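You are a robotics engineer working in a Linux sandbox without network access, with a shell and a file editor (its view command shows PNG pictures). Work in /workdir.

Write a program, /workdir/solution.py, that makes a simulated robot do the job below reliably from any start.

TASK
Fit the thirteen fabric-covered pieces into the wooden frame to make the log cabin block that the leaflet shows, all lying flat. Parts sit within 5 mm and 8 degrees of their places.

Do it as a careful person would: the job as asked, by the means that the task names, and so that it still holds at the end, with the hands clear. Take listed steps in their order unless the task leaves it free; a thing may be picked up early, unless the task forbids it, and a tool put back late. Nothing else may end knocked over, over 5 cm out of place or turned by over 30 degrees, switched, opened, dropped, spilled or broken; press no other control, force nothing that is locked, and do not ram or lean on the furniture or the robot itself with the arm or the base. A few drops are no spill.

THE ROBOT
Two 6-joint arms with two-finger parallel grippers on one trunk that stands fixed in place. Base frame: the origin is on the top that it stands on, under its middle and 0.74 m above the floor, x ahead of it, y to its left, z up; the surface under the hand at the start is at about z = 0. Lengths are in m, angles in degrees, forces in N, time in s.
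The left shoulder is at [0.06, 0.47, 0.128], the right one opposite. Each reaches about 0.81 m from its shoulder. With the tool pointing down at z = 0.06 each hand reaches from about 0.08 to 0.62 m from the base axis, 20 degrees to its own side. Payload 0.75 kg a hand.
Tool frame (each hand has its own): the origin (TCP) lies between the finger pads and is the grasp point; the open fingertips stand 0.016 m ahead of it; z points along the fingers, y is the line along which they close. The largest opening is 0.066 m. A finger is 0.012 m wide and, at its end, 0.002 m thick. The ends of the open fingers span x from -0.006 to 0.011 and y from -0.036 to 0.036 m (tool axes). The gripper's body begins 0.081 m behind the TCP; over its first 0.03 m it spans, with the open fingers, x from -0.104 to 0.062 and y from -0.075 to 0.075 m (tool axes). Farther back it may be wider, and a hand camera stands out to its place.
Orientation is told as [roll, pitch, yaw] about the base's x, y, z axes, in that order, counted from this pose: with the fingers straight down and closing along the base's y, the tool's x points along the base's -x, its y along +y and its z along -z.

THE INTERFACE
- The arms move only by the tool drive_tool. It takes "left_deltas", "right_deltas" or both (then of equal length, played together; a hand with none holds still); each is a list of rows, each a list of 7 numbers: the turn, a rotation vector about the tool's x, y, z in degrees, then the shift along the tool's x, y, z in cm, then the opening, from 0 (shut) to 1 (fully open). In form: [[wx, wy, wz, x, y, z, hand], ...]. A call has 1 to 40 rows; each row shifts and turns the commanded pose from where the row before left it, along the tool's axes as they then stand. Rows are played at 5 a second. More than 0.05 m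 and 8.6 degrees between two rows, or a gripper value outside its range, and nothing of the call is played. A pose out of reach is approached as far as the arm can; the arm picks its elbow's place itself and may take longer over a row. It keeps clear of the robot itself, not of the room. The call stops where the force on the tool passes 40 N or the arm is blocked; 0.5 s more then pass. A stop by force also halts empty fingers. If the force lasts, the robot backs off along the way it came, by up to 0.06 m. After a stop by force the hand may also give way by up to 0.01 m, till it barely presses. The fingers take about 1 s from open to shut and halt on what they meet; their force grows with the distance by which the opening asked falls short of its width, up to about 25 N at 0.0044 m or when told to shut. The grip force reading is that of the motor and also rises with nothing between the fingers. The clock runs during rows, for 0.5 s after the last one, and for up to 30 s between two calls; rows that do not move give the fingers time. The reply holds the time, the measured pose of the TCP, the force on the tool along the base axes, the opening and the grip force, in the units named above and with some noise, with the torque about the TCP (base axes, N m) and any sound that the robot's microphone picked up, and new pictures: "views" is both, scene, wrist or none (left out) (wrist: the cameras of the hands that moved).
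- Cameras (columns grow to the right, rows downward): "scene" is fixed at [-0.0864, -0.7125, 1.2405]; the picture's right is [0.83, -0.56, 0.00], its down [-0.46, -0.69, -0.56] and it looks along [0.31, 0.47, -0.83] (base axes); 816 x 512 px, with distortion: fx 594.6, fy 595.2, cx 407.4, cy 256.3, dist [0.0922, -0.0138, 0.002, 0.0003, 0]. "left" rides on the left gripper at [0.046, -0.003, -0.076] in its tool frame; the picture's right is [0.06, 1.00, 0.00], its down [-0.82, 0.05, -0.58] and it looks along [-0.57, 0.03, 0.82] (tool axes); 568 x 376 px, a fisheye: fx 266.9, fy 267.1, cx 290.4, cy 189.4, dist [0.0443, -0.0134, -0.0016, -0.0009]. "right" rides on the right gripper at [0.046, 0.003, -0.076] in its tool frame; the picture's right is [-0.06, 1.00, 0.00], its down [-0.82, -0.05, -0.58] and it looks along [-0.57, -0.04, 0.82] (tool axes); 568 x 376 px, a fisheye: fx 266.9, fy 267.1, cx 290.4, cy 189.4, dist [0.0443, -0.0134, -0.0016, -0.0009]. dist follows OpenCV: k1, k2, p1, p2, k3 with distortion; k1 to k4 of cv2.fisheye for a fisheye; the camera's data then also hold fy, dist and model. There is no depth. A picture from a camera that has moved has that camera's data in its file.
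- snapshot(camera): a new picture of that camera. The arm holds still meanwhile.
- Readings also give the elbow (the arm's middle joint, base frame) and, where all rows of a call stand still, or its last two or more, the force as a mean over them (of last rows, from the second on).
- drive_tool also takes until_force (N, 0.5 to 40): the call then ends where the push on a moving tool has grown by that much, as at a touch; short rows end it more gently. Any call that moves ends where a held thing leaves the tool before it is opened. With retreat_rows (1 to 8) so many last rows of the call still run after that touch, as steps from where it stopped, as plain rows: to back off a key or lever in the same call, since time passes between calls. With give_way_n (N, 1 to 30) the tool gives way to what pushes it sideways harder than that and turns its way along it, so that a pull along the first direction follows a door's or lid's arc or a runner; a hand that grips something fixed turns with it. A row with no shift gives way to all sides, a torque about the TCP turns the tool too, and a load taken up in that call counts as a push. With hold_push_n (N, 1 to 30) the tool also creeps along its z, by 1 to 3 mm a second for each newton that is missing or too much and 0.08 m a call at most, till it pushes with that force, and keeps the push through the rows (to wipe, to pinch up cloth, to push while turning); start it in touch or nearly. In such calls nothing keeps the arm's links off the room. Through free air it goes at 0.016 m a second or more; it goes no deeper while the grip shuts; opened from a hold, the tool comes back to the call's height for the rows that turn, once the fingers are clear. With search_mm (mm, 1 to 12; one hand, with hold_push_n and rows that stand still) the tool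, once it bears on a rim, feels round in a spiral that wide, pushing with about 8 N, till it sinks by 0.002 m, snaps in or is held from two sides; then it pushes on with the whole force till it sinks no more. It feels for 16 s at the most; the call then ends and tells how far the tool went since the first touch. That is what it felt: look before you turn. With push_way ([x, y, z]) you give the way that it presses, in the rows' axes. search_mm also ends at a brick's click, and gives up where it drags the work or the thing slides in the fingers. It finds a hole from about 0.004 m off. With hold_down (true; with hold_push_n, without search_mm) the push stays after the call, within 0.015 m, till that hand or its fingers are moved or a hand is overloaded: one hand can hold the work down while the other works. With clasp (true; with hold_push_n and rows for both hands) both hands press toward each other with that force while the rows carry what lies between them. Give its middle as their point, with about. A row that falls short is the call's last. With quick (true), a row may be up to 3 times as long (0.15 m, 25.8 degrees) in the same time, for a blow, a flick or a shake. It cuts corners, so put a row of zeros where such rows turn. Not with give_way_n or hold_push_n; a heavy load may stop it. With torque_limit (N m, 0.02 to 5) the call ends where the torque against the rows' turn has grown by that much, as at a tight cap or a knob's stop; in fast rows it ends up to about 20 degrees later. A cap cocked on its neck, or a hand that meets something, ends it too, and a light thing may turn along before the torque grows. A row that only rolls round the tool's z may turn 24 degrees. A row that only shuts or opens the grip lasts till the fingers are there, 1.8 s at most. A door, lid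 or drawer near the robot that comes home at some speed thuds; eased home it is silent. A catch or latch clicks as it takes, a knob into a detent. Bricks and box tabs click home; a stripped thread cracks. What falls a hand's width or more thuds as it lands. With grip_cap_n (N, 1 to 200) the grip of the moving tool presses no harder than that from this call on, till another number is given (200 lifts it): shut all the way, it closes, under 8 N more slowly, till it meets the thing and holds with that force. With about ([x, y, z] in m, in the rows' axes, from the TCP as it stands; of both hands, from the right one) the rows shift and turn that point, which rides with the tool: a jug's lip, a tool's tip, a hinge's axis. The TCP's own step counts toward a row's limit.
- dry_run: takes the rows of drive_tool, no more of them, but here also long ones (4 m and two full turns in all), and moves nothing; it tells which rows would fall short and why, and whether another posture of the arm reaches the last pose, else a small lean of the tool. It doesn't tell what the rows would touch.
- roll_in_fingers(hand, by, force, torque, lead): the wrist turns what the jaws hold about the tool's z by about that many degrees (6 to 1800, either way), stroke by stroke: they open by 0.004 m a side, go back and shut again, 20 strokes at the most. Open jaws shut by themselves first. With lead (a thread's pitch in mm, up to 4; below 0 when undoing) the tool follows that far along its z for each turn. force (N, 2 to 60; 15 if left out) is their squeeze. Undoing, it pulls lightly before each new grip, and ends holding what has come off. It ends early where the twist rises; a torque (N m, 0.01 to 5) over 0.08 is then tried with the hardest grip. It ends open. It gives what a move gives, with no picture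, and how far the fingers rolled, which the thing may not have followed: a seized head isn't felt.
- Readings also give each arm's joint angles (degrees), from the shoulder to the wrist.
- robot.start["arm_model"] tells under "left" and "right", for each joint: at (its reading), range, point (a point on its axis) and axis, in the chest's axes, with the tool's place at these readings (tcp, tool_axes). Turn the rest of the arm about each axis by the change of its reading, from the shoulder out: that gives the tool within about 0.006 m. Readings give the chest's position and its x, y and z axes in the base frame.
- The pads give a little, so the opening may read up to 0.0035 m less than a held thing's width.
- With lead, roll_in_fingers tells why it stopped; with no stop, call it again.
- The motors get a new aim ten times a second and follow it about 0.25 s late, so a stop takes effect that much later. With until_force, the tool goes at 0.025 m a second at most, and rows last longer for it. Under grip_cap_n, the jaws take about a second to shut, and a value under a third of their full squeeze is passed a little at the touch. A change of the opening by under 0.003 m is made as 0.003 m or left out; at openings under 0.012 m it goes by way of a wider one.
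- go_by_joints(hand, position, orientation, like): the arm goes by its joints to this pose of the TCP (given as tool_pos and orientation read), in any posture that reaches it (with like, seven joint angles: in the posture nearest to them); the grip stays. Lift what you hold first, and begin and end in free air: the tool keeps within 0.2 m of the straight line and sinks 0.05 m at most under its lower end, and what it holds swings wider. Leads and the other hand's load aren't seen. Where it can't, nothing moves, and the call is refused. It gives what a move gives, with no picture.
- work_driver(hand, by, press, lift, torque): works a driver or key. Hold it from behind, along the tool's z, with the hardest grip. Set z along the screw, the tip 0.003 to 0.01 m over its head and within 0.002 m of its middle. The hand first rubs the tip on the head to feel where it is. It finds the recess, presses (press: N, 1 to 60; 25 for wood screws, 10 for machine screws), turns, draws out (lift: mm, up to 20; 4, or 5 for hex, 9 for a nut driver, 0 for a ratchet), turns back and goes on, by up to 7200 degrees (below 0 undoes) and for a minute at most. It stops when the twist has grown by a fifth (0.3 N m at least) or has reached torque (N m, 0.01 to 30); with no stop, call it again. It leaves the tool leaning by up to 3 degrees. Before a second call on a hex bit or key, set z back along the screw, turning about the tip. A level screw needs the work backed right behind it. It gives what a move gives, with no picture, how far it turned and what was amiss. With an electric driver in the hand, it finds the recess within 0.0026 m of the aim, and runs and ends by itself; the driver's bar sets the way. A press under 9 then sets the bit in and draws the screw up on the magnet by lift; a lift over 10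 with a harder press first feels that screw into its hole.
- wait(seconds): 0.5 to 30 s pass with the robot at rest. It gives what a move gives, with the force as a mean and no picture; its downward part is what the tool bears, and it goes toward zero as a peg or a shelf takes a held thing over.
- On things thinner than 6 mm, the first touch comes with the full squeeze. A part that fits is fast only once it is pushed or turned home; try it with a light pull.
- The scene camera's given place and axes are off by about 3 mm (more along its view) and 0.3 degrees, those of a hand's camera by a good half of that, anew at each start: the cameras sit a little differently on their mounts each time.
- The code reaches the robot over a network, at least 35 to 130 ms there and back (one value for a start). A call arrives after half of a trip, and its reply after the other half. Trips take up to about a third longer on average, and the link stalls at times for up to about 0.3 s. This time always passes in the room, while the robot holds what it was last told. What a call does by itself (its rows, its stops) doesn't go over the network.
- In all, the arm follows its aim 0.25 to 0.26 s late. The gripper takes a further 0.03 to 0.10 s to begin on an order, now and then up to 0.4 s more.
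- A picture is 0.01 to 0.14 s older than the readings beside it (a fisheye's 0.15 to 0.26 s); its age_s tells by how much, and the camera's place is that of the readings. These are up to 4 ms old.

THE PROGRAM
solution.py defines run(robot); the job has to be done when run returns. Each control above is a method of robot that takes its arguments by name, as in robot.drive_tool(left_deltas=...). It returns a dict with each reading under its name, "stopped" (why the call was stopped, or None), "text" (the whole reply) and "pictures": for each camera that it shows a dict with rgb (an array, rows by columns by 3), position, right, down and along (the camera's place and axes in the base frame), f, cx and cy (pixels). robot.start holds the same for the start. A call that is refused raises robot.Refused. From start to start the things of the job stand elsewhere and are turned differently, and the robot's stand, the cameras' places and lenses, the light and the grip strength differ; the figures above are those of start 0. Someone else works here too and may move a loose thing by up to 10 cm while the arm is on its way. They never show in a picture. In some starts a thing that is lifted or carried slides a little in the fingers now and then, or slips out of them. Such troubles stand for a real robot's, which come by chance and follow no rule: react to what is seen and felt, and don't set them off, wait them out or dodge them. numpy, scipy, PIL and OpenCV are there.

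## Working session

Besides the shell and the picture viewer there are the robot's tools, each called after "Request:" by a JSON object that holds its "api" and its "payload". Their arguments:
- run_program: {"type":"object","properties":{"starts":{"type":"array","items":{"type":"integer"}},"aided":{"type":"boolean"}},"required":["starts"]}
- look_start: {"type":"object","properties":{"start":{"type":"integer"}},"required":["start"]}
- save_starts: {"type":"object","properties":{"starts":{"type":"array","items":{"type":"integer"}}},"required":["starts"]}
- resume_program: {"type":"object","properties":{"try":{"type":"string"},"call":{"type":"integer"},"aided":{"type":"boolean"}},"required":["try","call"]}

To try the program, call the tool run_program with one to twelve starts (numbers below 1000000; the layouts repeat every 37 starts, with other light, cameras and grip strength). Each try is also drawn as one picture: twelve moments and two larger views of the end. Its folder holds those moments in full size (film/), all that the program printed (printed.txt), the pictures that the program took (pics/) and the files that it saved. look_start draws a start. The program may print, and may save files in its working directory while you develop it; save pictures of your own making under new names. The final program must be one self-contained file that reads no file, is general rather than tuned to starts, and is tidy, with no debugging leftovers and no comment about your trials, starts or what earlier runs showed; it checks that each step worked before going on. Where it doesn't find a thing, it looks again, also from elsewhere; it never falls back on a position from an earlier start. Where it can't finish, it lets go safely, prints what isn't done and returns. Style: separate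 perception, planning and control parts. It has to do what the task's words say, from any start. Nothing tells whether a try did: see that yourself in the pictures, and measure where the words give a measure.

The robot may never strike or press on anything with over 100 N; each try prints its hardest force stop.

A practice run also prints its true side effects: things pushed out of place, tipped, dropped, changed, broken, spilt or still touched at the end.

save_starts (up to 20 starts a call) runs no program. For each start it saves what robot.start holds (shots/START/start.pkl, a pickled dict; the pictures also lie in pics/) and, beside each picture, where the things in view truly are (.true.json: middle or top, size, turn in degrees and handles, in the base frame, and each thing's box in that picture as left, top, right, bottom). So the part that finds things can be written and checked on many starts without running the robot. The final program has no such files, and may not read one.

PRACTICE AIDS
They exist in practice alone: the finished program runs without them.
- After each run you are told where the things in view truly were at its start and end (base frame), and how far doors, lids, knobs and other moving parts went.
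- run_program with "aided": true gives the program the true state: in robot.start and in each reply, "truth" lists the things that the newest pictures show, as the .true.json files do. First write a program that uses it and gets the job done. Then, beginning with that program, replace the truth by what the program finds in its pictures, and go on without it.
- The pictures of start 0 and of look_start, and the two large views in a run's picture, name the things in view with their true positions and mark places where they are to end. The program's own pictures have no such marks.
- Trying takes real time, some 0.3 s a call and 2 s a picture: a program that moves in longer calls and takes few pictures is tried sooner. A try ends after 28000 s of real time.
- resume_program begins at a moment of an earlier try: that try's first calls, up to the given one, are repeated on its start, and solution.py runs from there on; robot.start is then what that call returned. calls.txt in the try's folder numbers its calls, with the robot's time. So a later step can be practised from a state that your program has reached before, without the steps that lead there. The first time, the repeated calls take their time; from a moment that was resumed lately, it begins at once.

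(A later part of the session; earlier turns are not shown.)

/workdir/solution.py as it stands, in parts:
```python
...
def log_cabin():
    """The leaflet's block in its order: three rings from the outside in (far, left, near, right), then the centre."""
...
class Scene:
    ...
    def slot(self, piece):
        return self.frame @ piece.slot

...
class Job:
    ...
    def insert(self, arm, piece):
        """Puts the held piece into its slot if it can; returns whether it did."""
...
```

View /workdir/v/lab0.png

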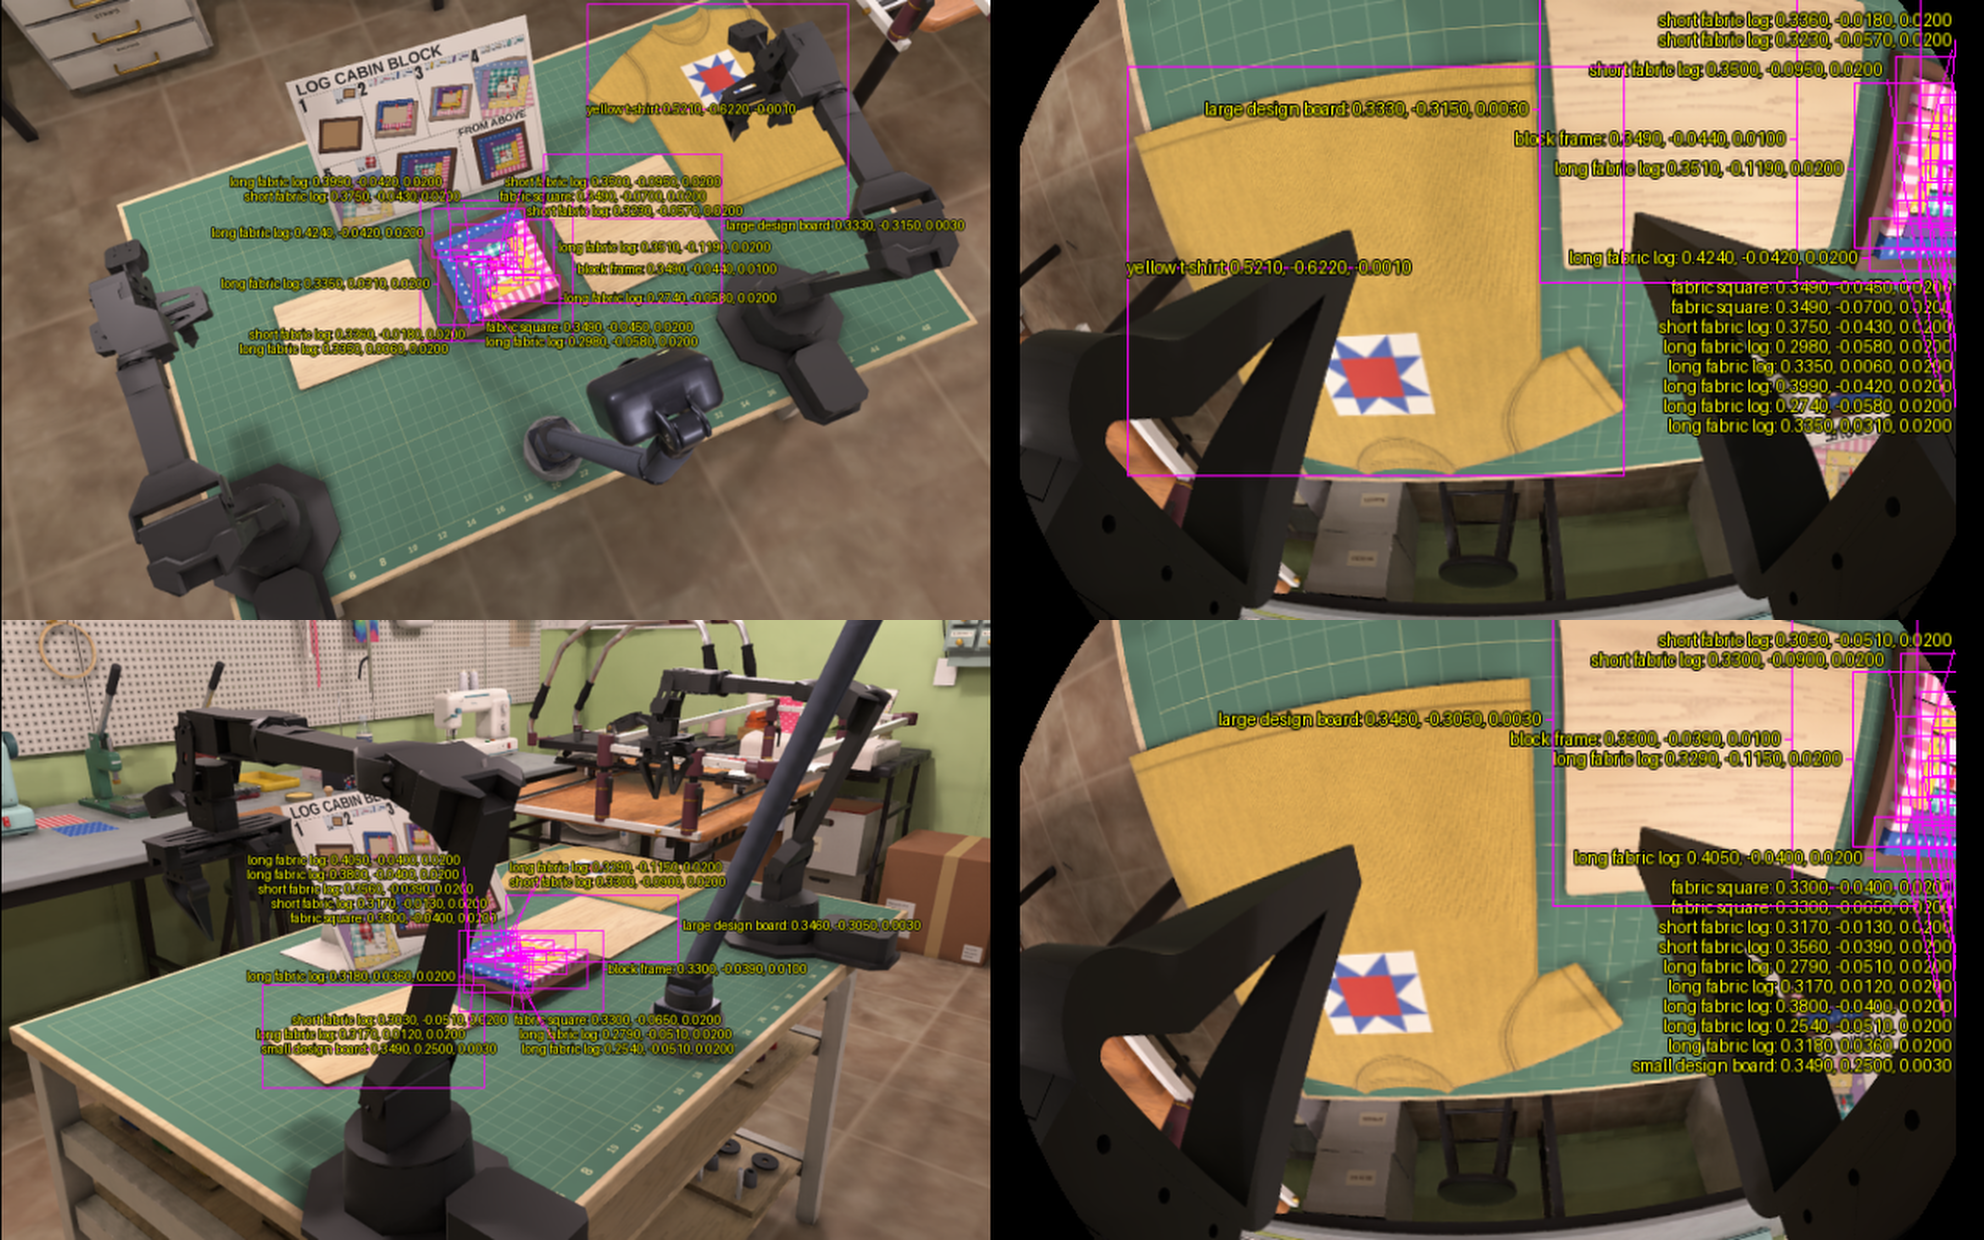

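View /workdir/v/lab1.png

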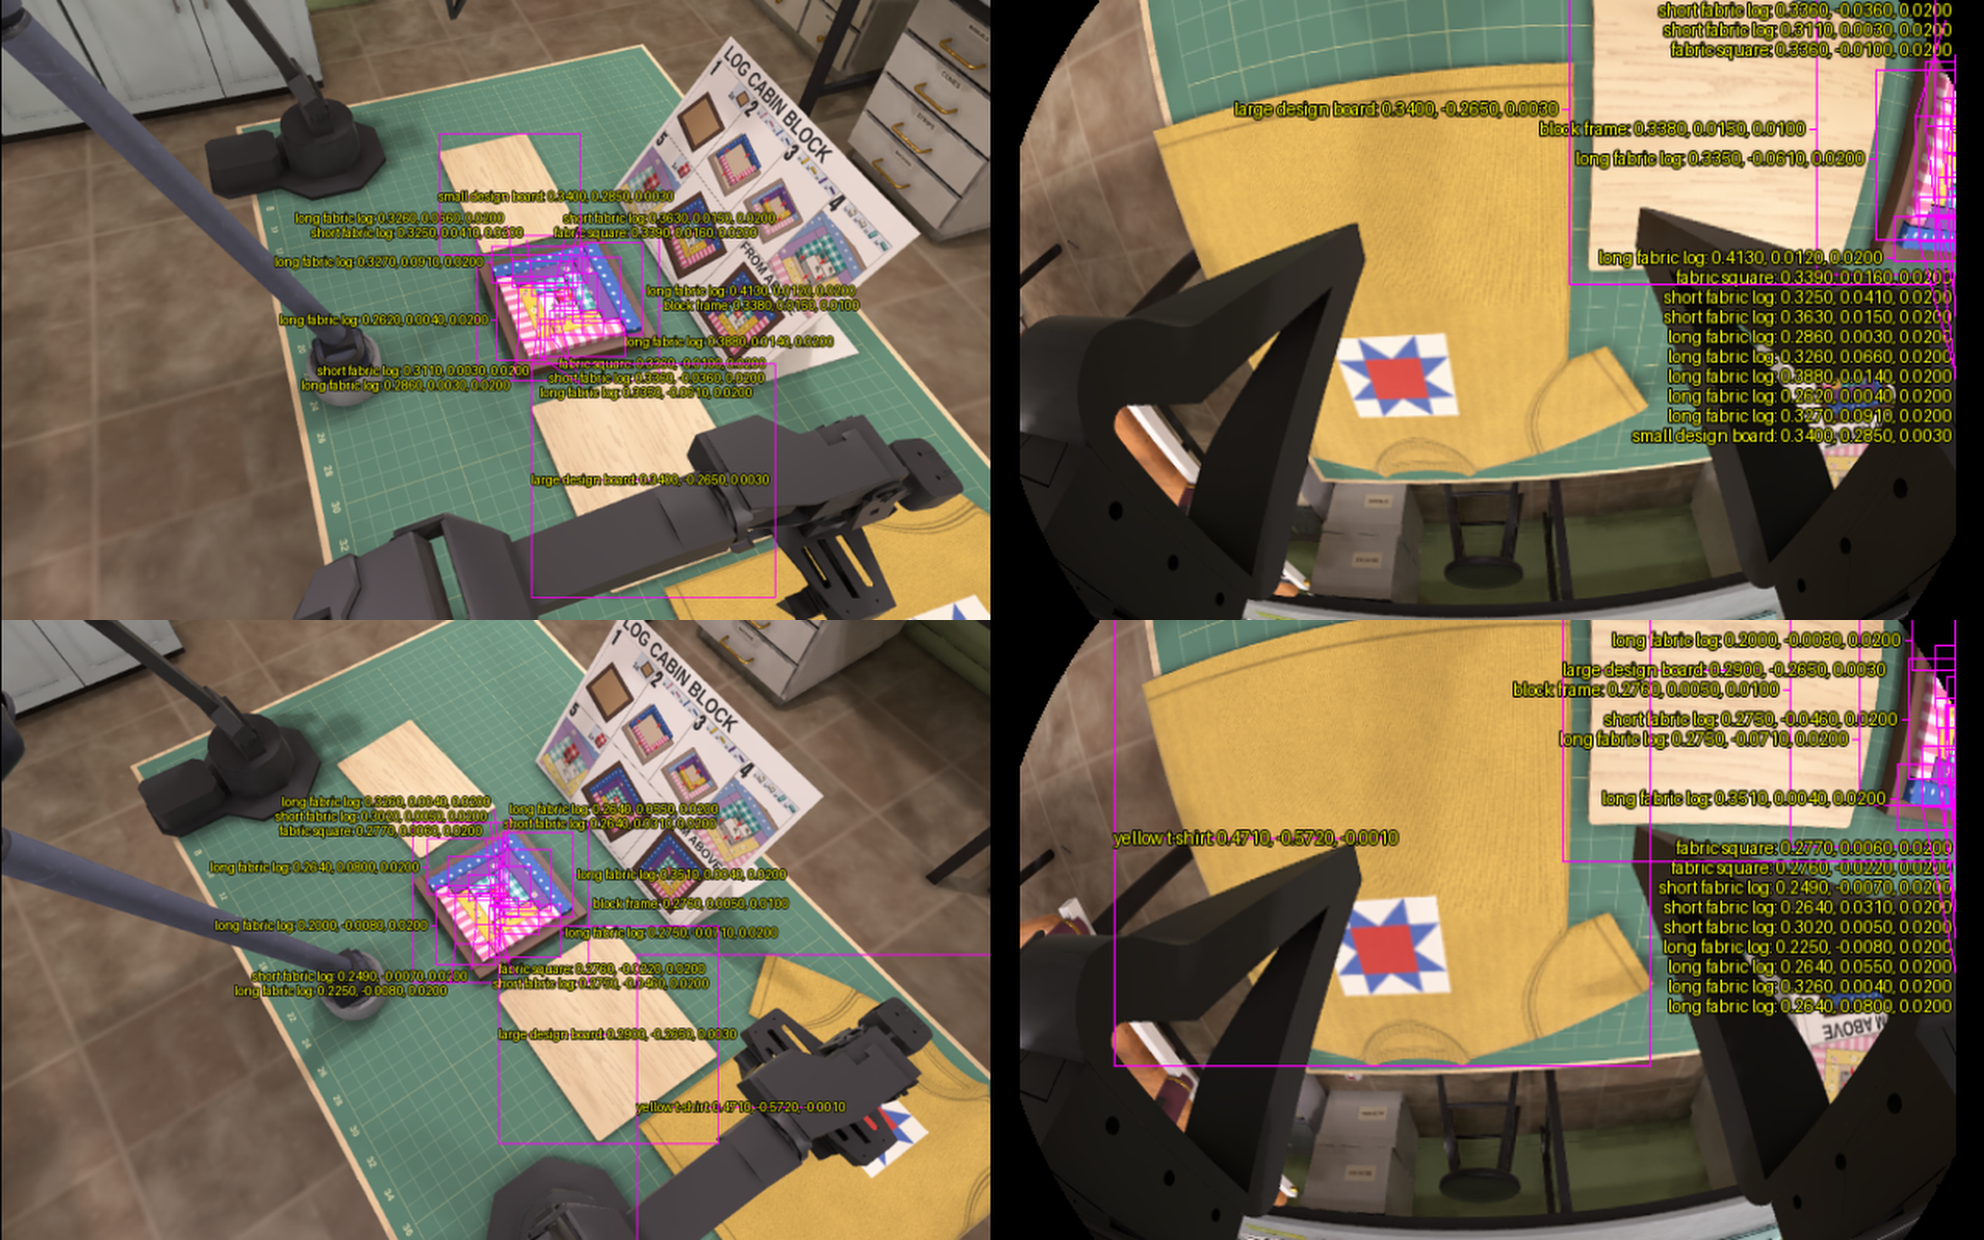

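View /workdir/v/lab2.png

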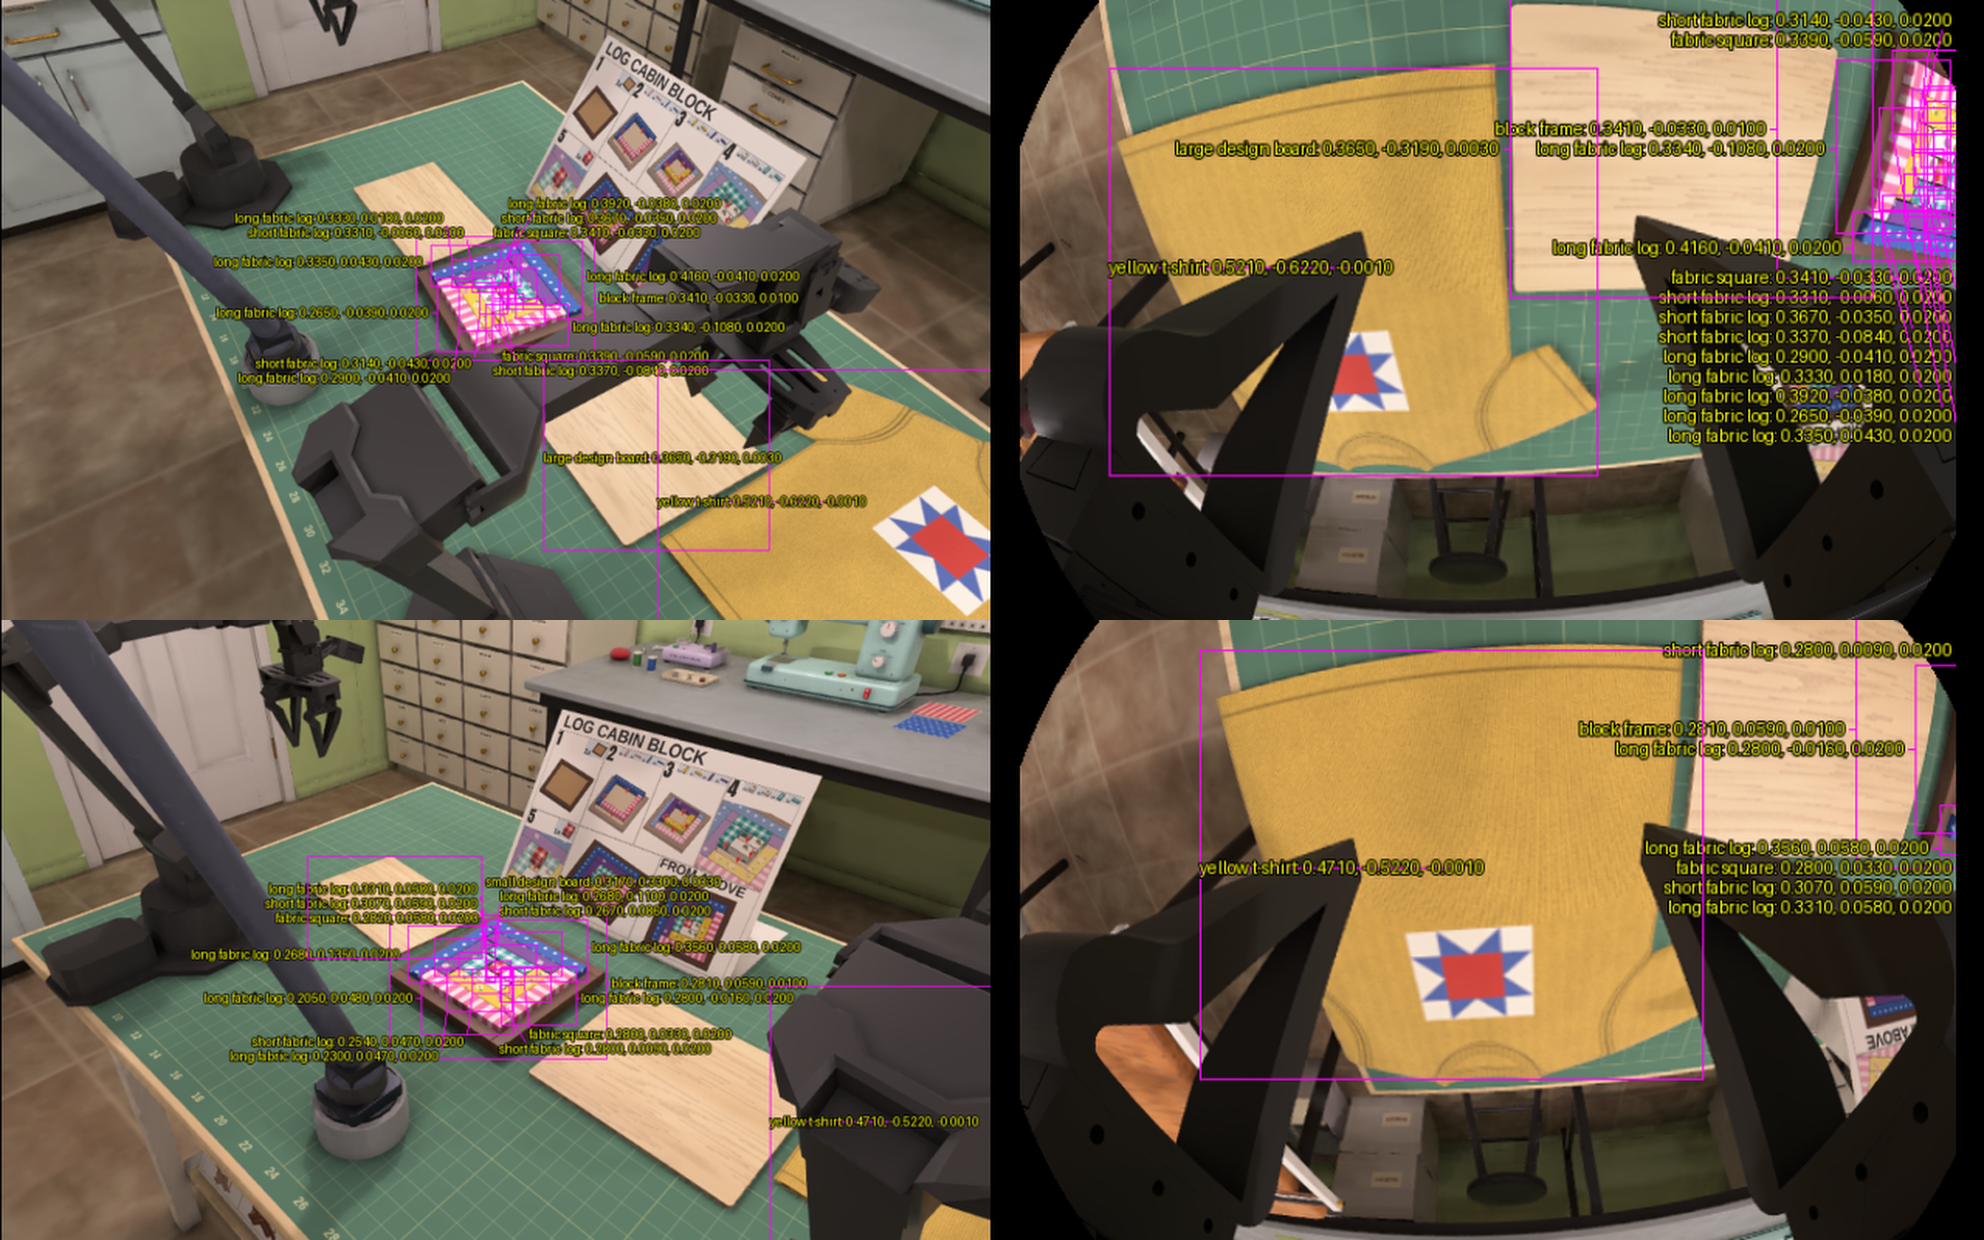

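```bash
cd /workdir; python3 - <<'E'
import sys,numpy as np
sys.path.insert(0,'dev');import sol
D={3042:"349 -44;349 -45;349 -70;323 -57;336 -18;375 -43;350 -95;298 -58;335 6;399 -42;351 -119;274 -58;335 31;424 -42",
3049:"330 -39;330 -40;330 -65;303 -51;317 -13;356 -39;330 -90;279 -51;317 12;380 -40;329 -115;254 -51;318 36;405 -40",
3056:"338 15;339 16;336 -10;311 3;325 41;363 15;336 -36;286 3;326 66;388 14;335 -61;262 4;327 91;413 12",
3063:"276 5;277 6;276 -22;249 -7;264 31;302 5;275 -46;225 -8;264 55;326 4;275 -71;200 -8;264 80;351 4",
3070:"341 -33;341 -33;339 -59;314 -43;331 -6;367 -35;337 -84;290 -41;333 18;392 -38;334 -108;265 -39;335 43;416 -41",
3077:"281 59;282 58;280 33;254 47;267 86;307 59;280 9;230 47;268 110;331 58;280 -16;205 48;268 135;356 58"}
S=np.array([p.slot[:2,3]*1000 for p in sol.log_cabin()[::-1]])
for k,v in D.items():
    T=np.array([t.split() for t in v.split(';')],float);P=T[1:]-T[0]
    a=np.arctan2((S[:,0]*P[:,1]-S[:,1]*P[:,0]).sum(),(S*P).sum());R=np.array([[np.cos(a),-np.sin(a)],[np.sin(a),np.cos(a)]])
    print(k,'frame turn %.1f'%np.degrees(a),'worst mm %.1f'%np.linalg.norm(P-S@R.T,axis=1).max())
E
cmp solution.py v/final_030.py && echo unchanged
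```

```text
3042 frame turn 1.3 worst mm 1.3
3049 frame turn -0.6 worst mm 1.9
3056 frame turn -1.6 worst mm 1.9
3063 frame turn -0.5 worst mm 2.0
3070 frame turn -5.3 worst mm 1.3
3077 frame turn -0.7 worst mm 2.6
unchanged
```

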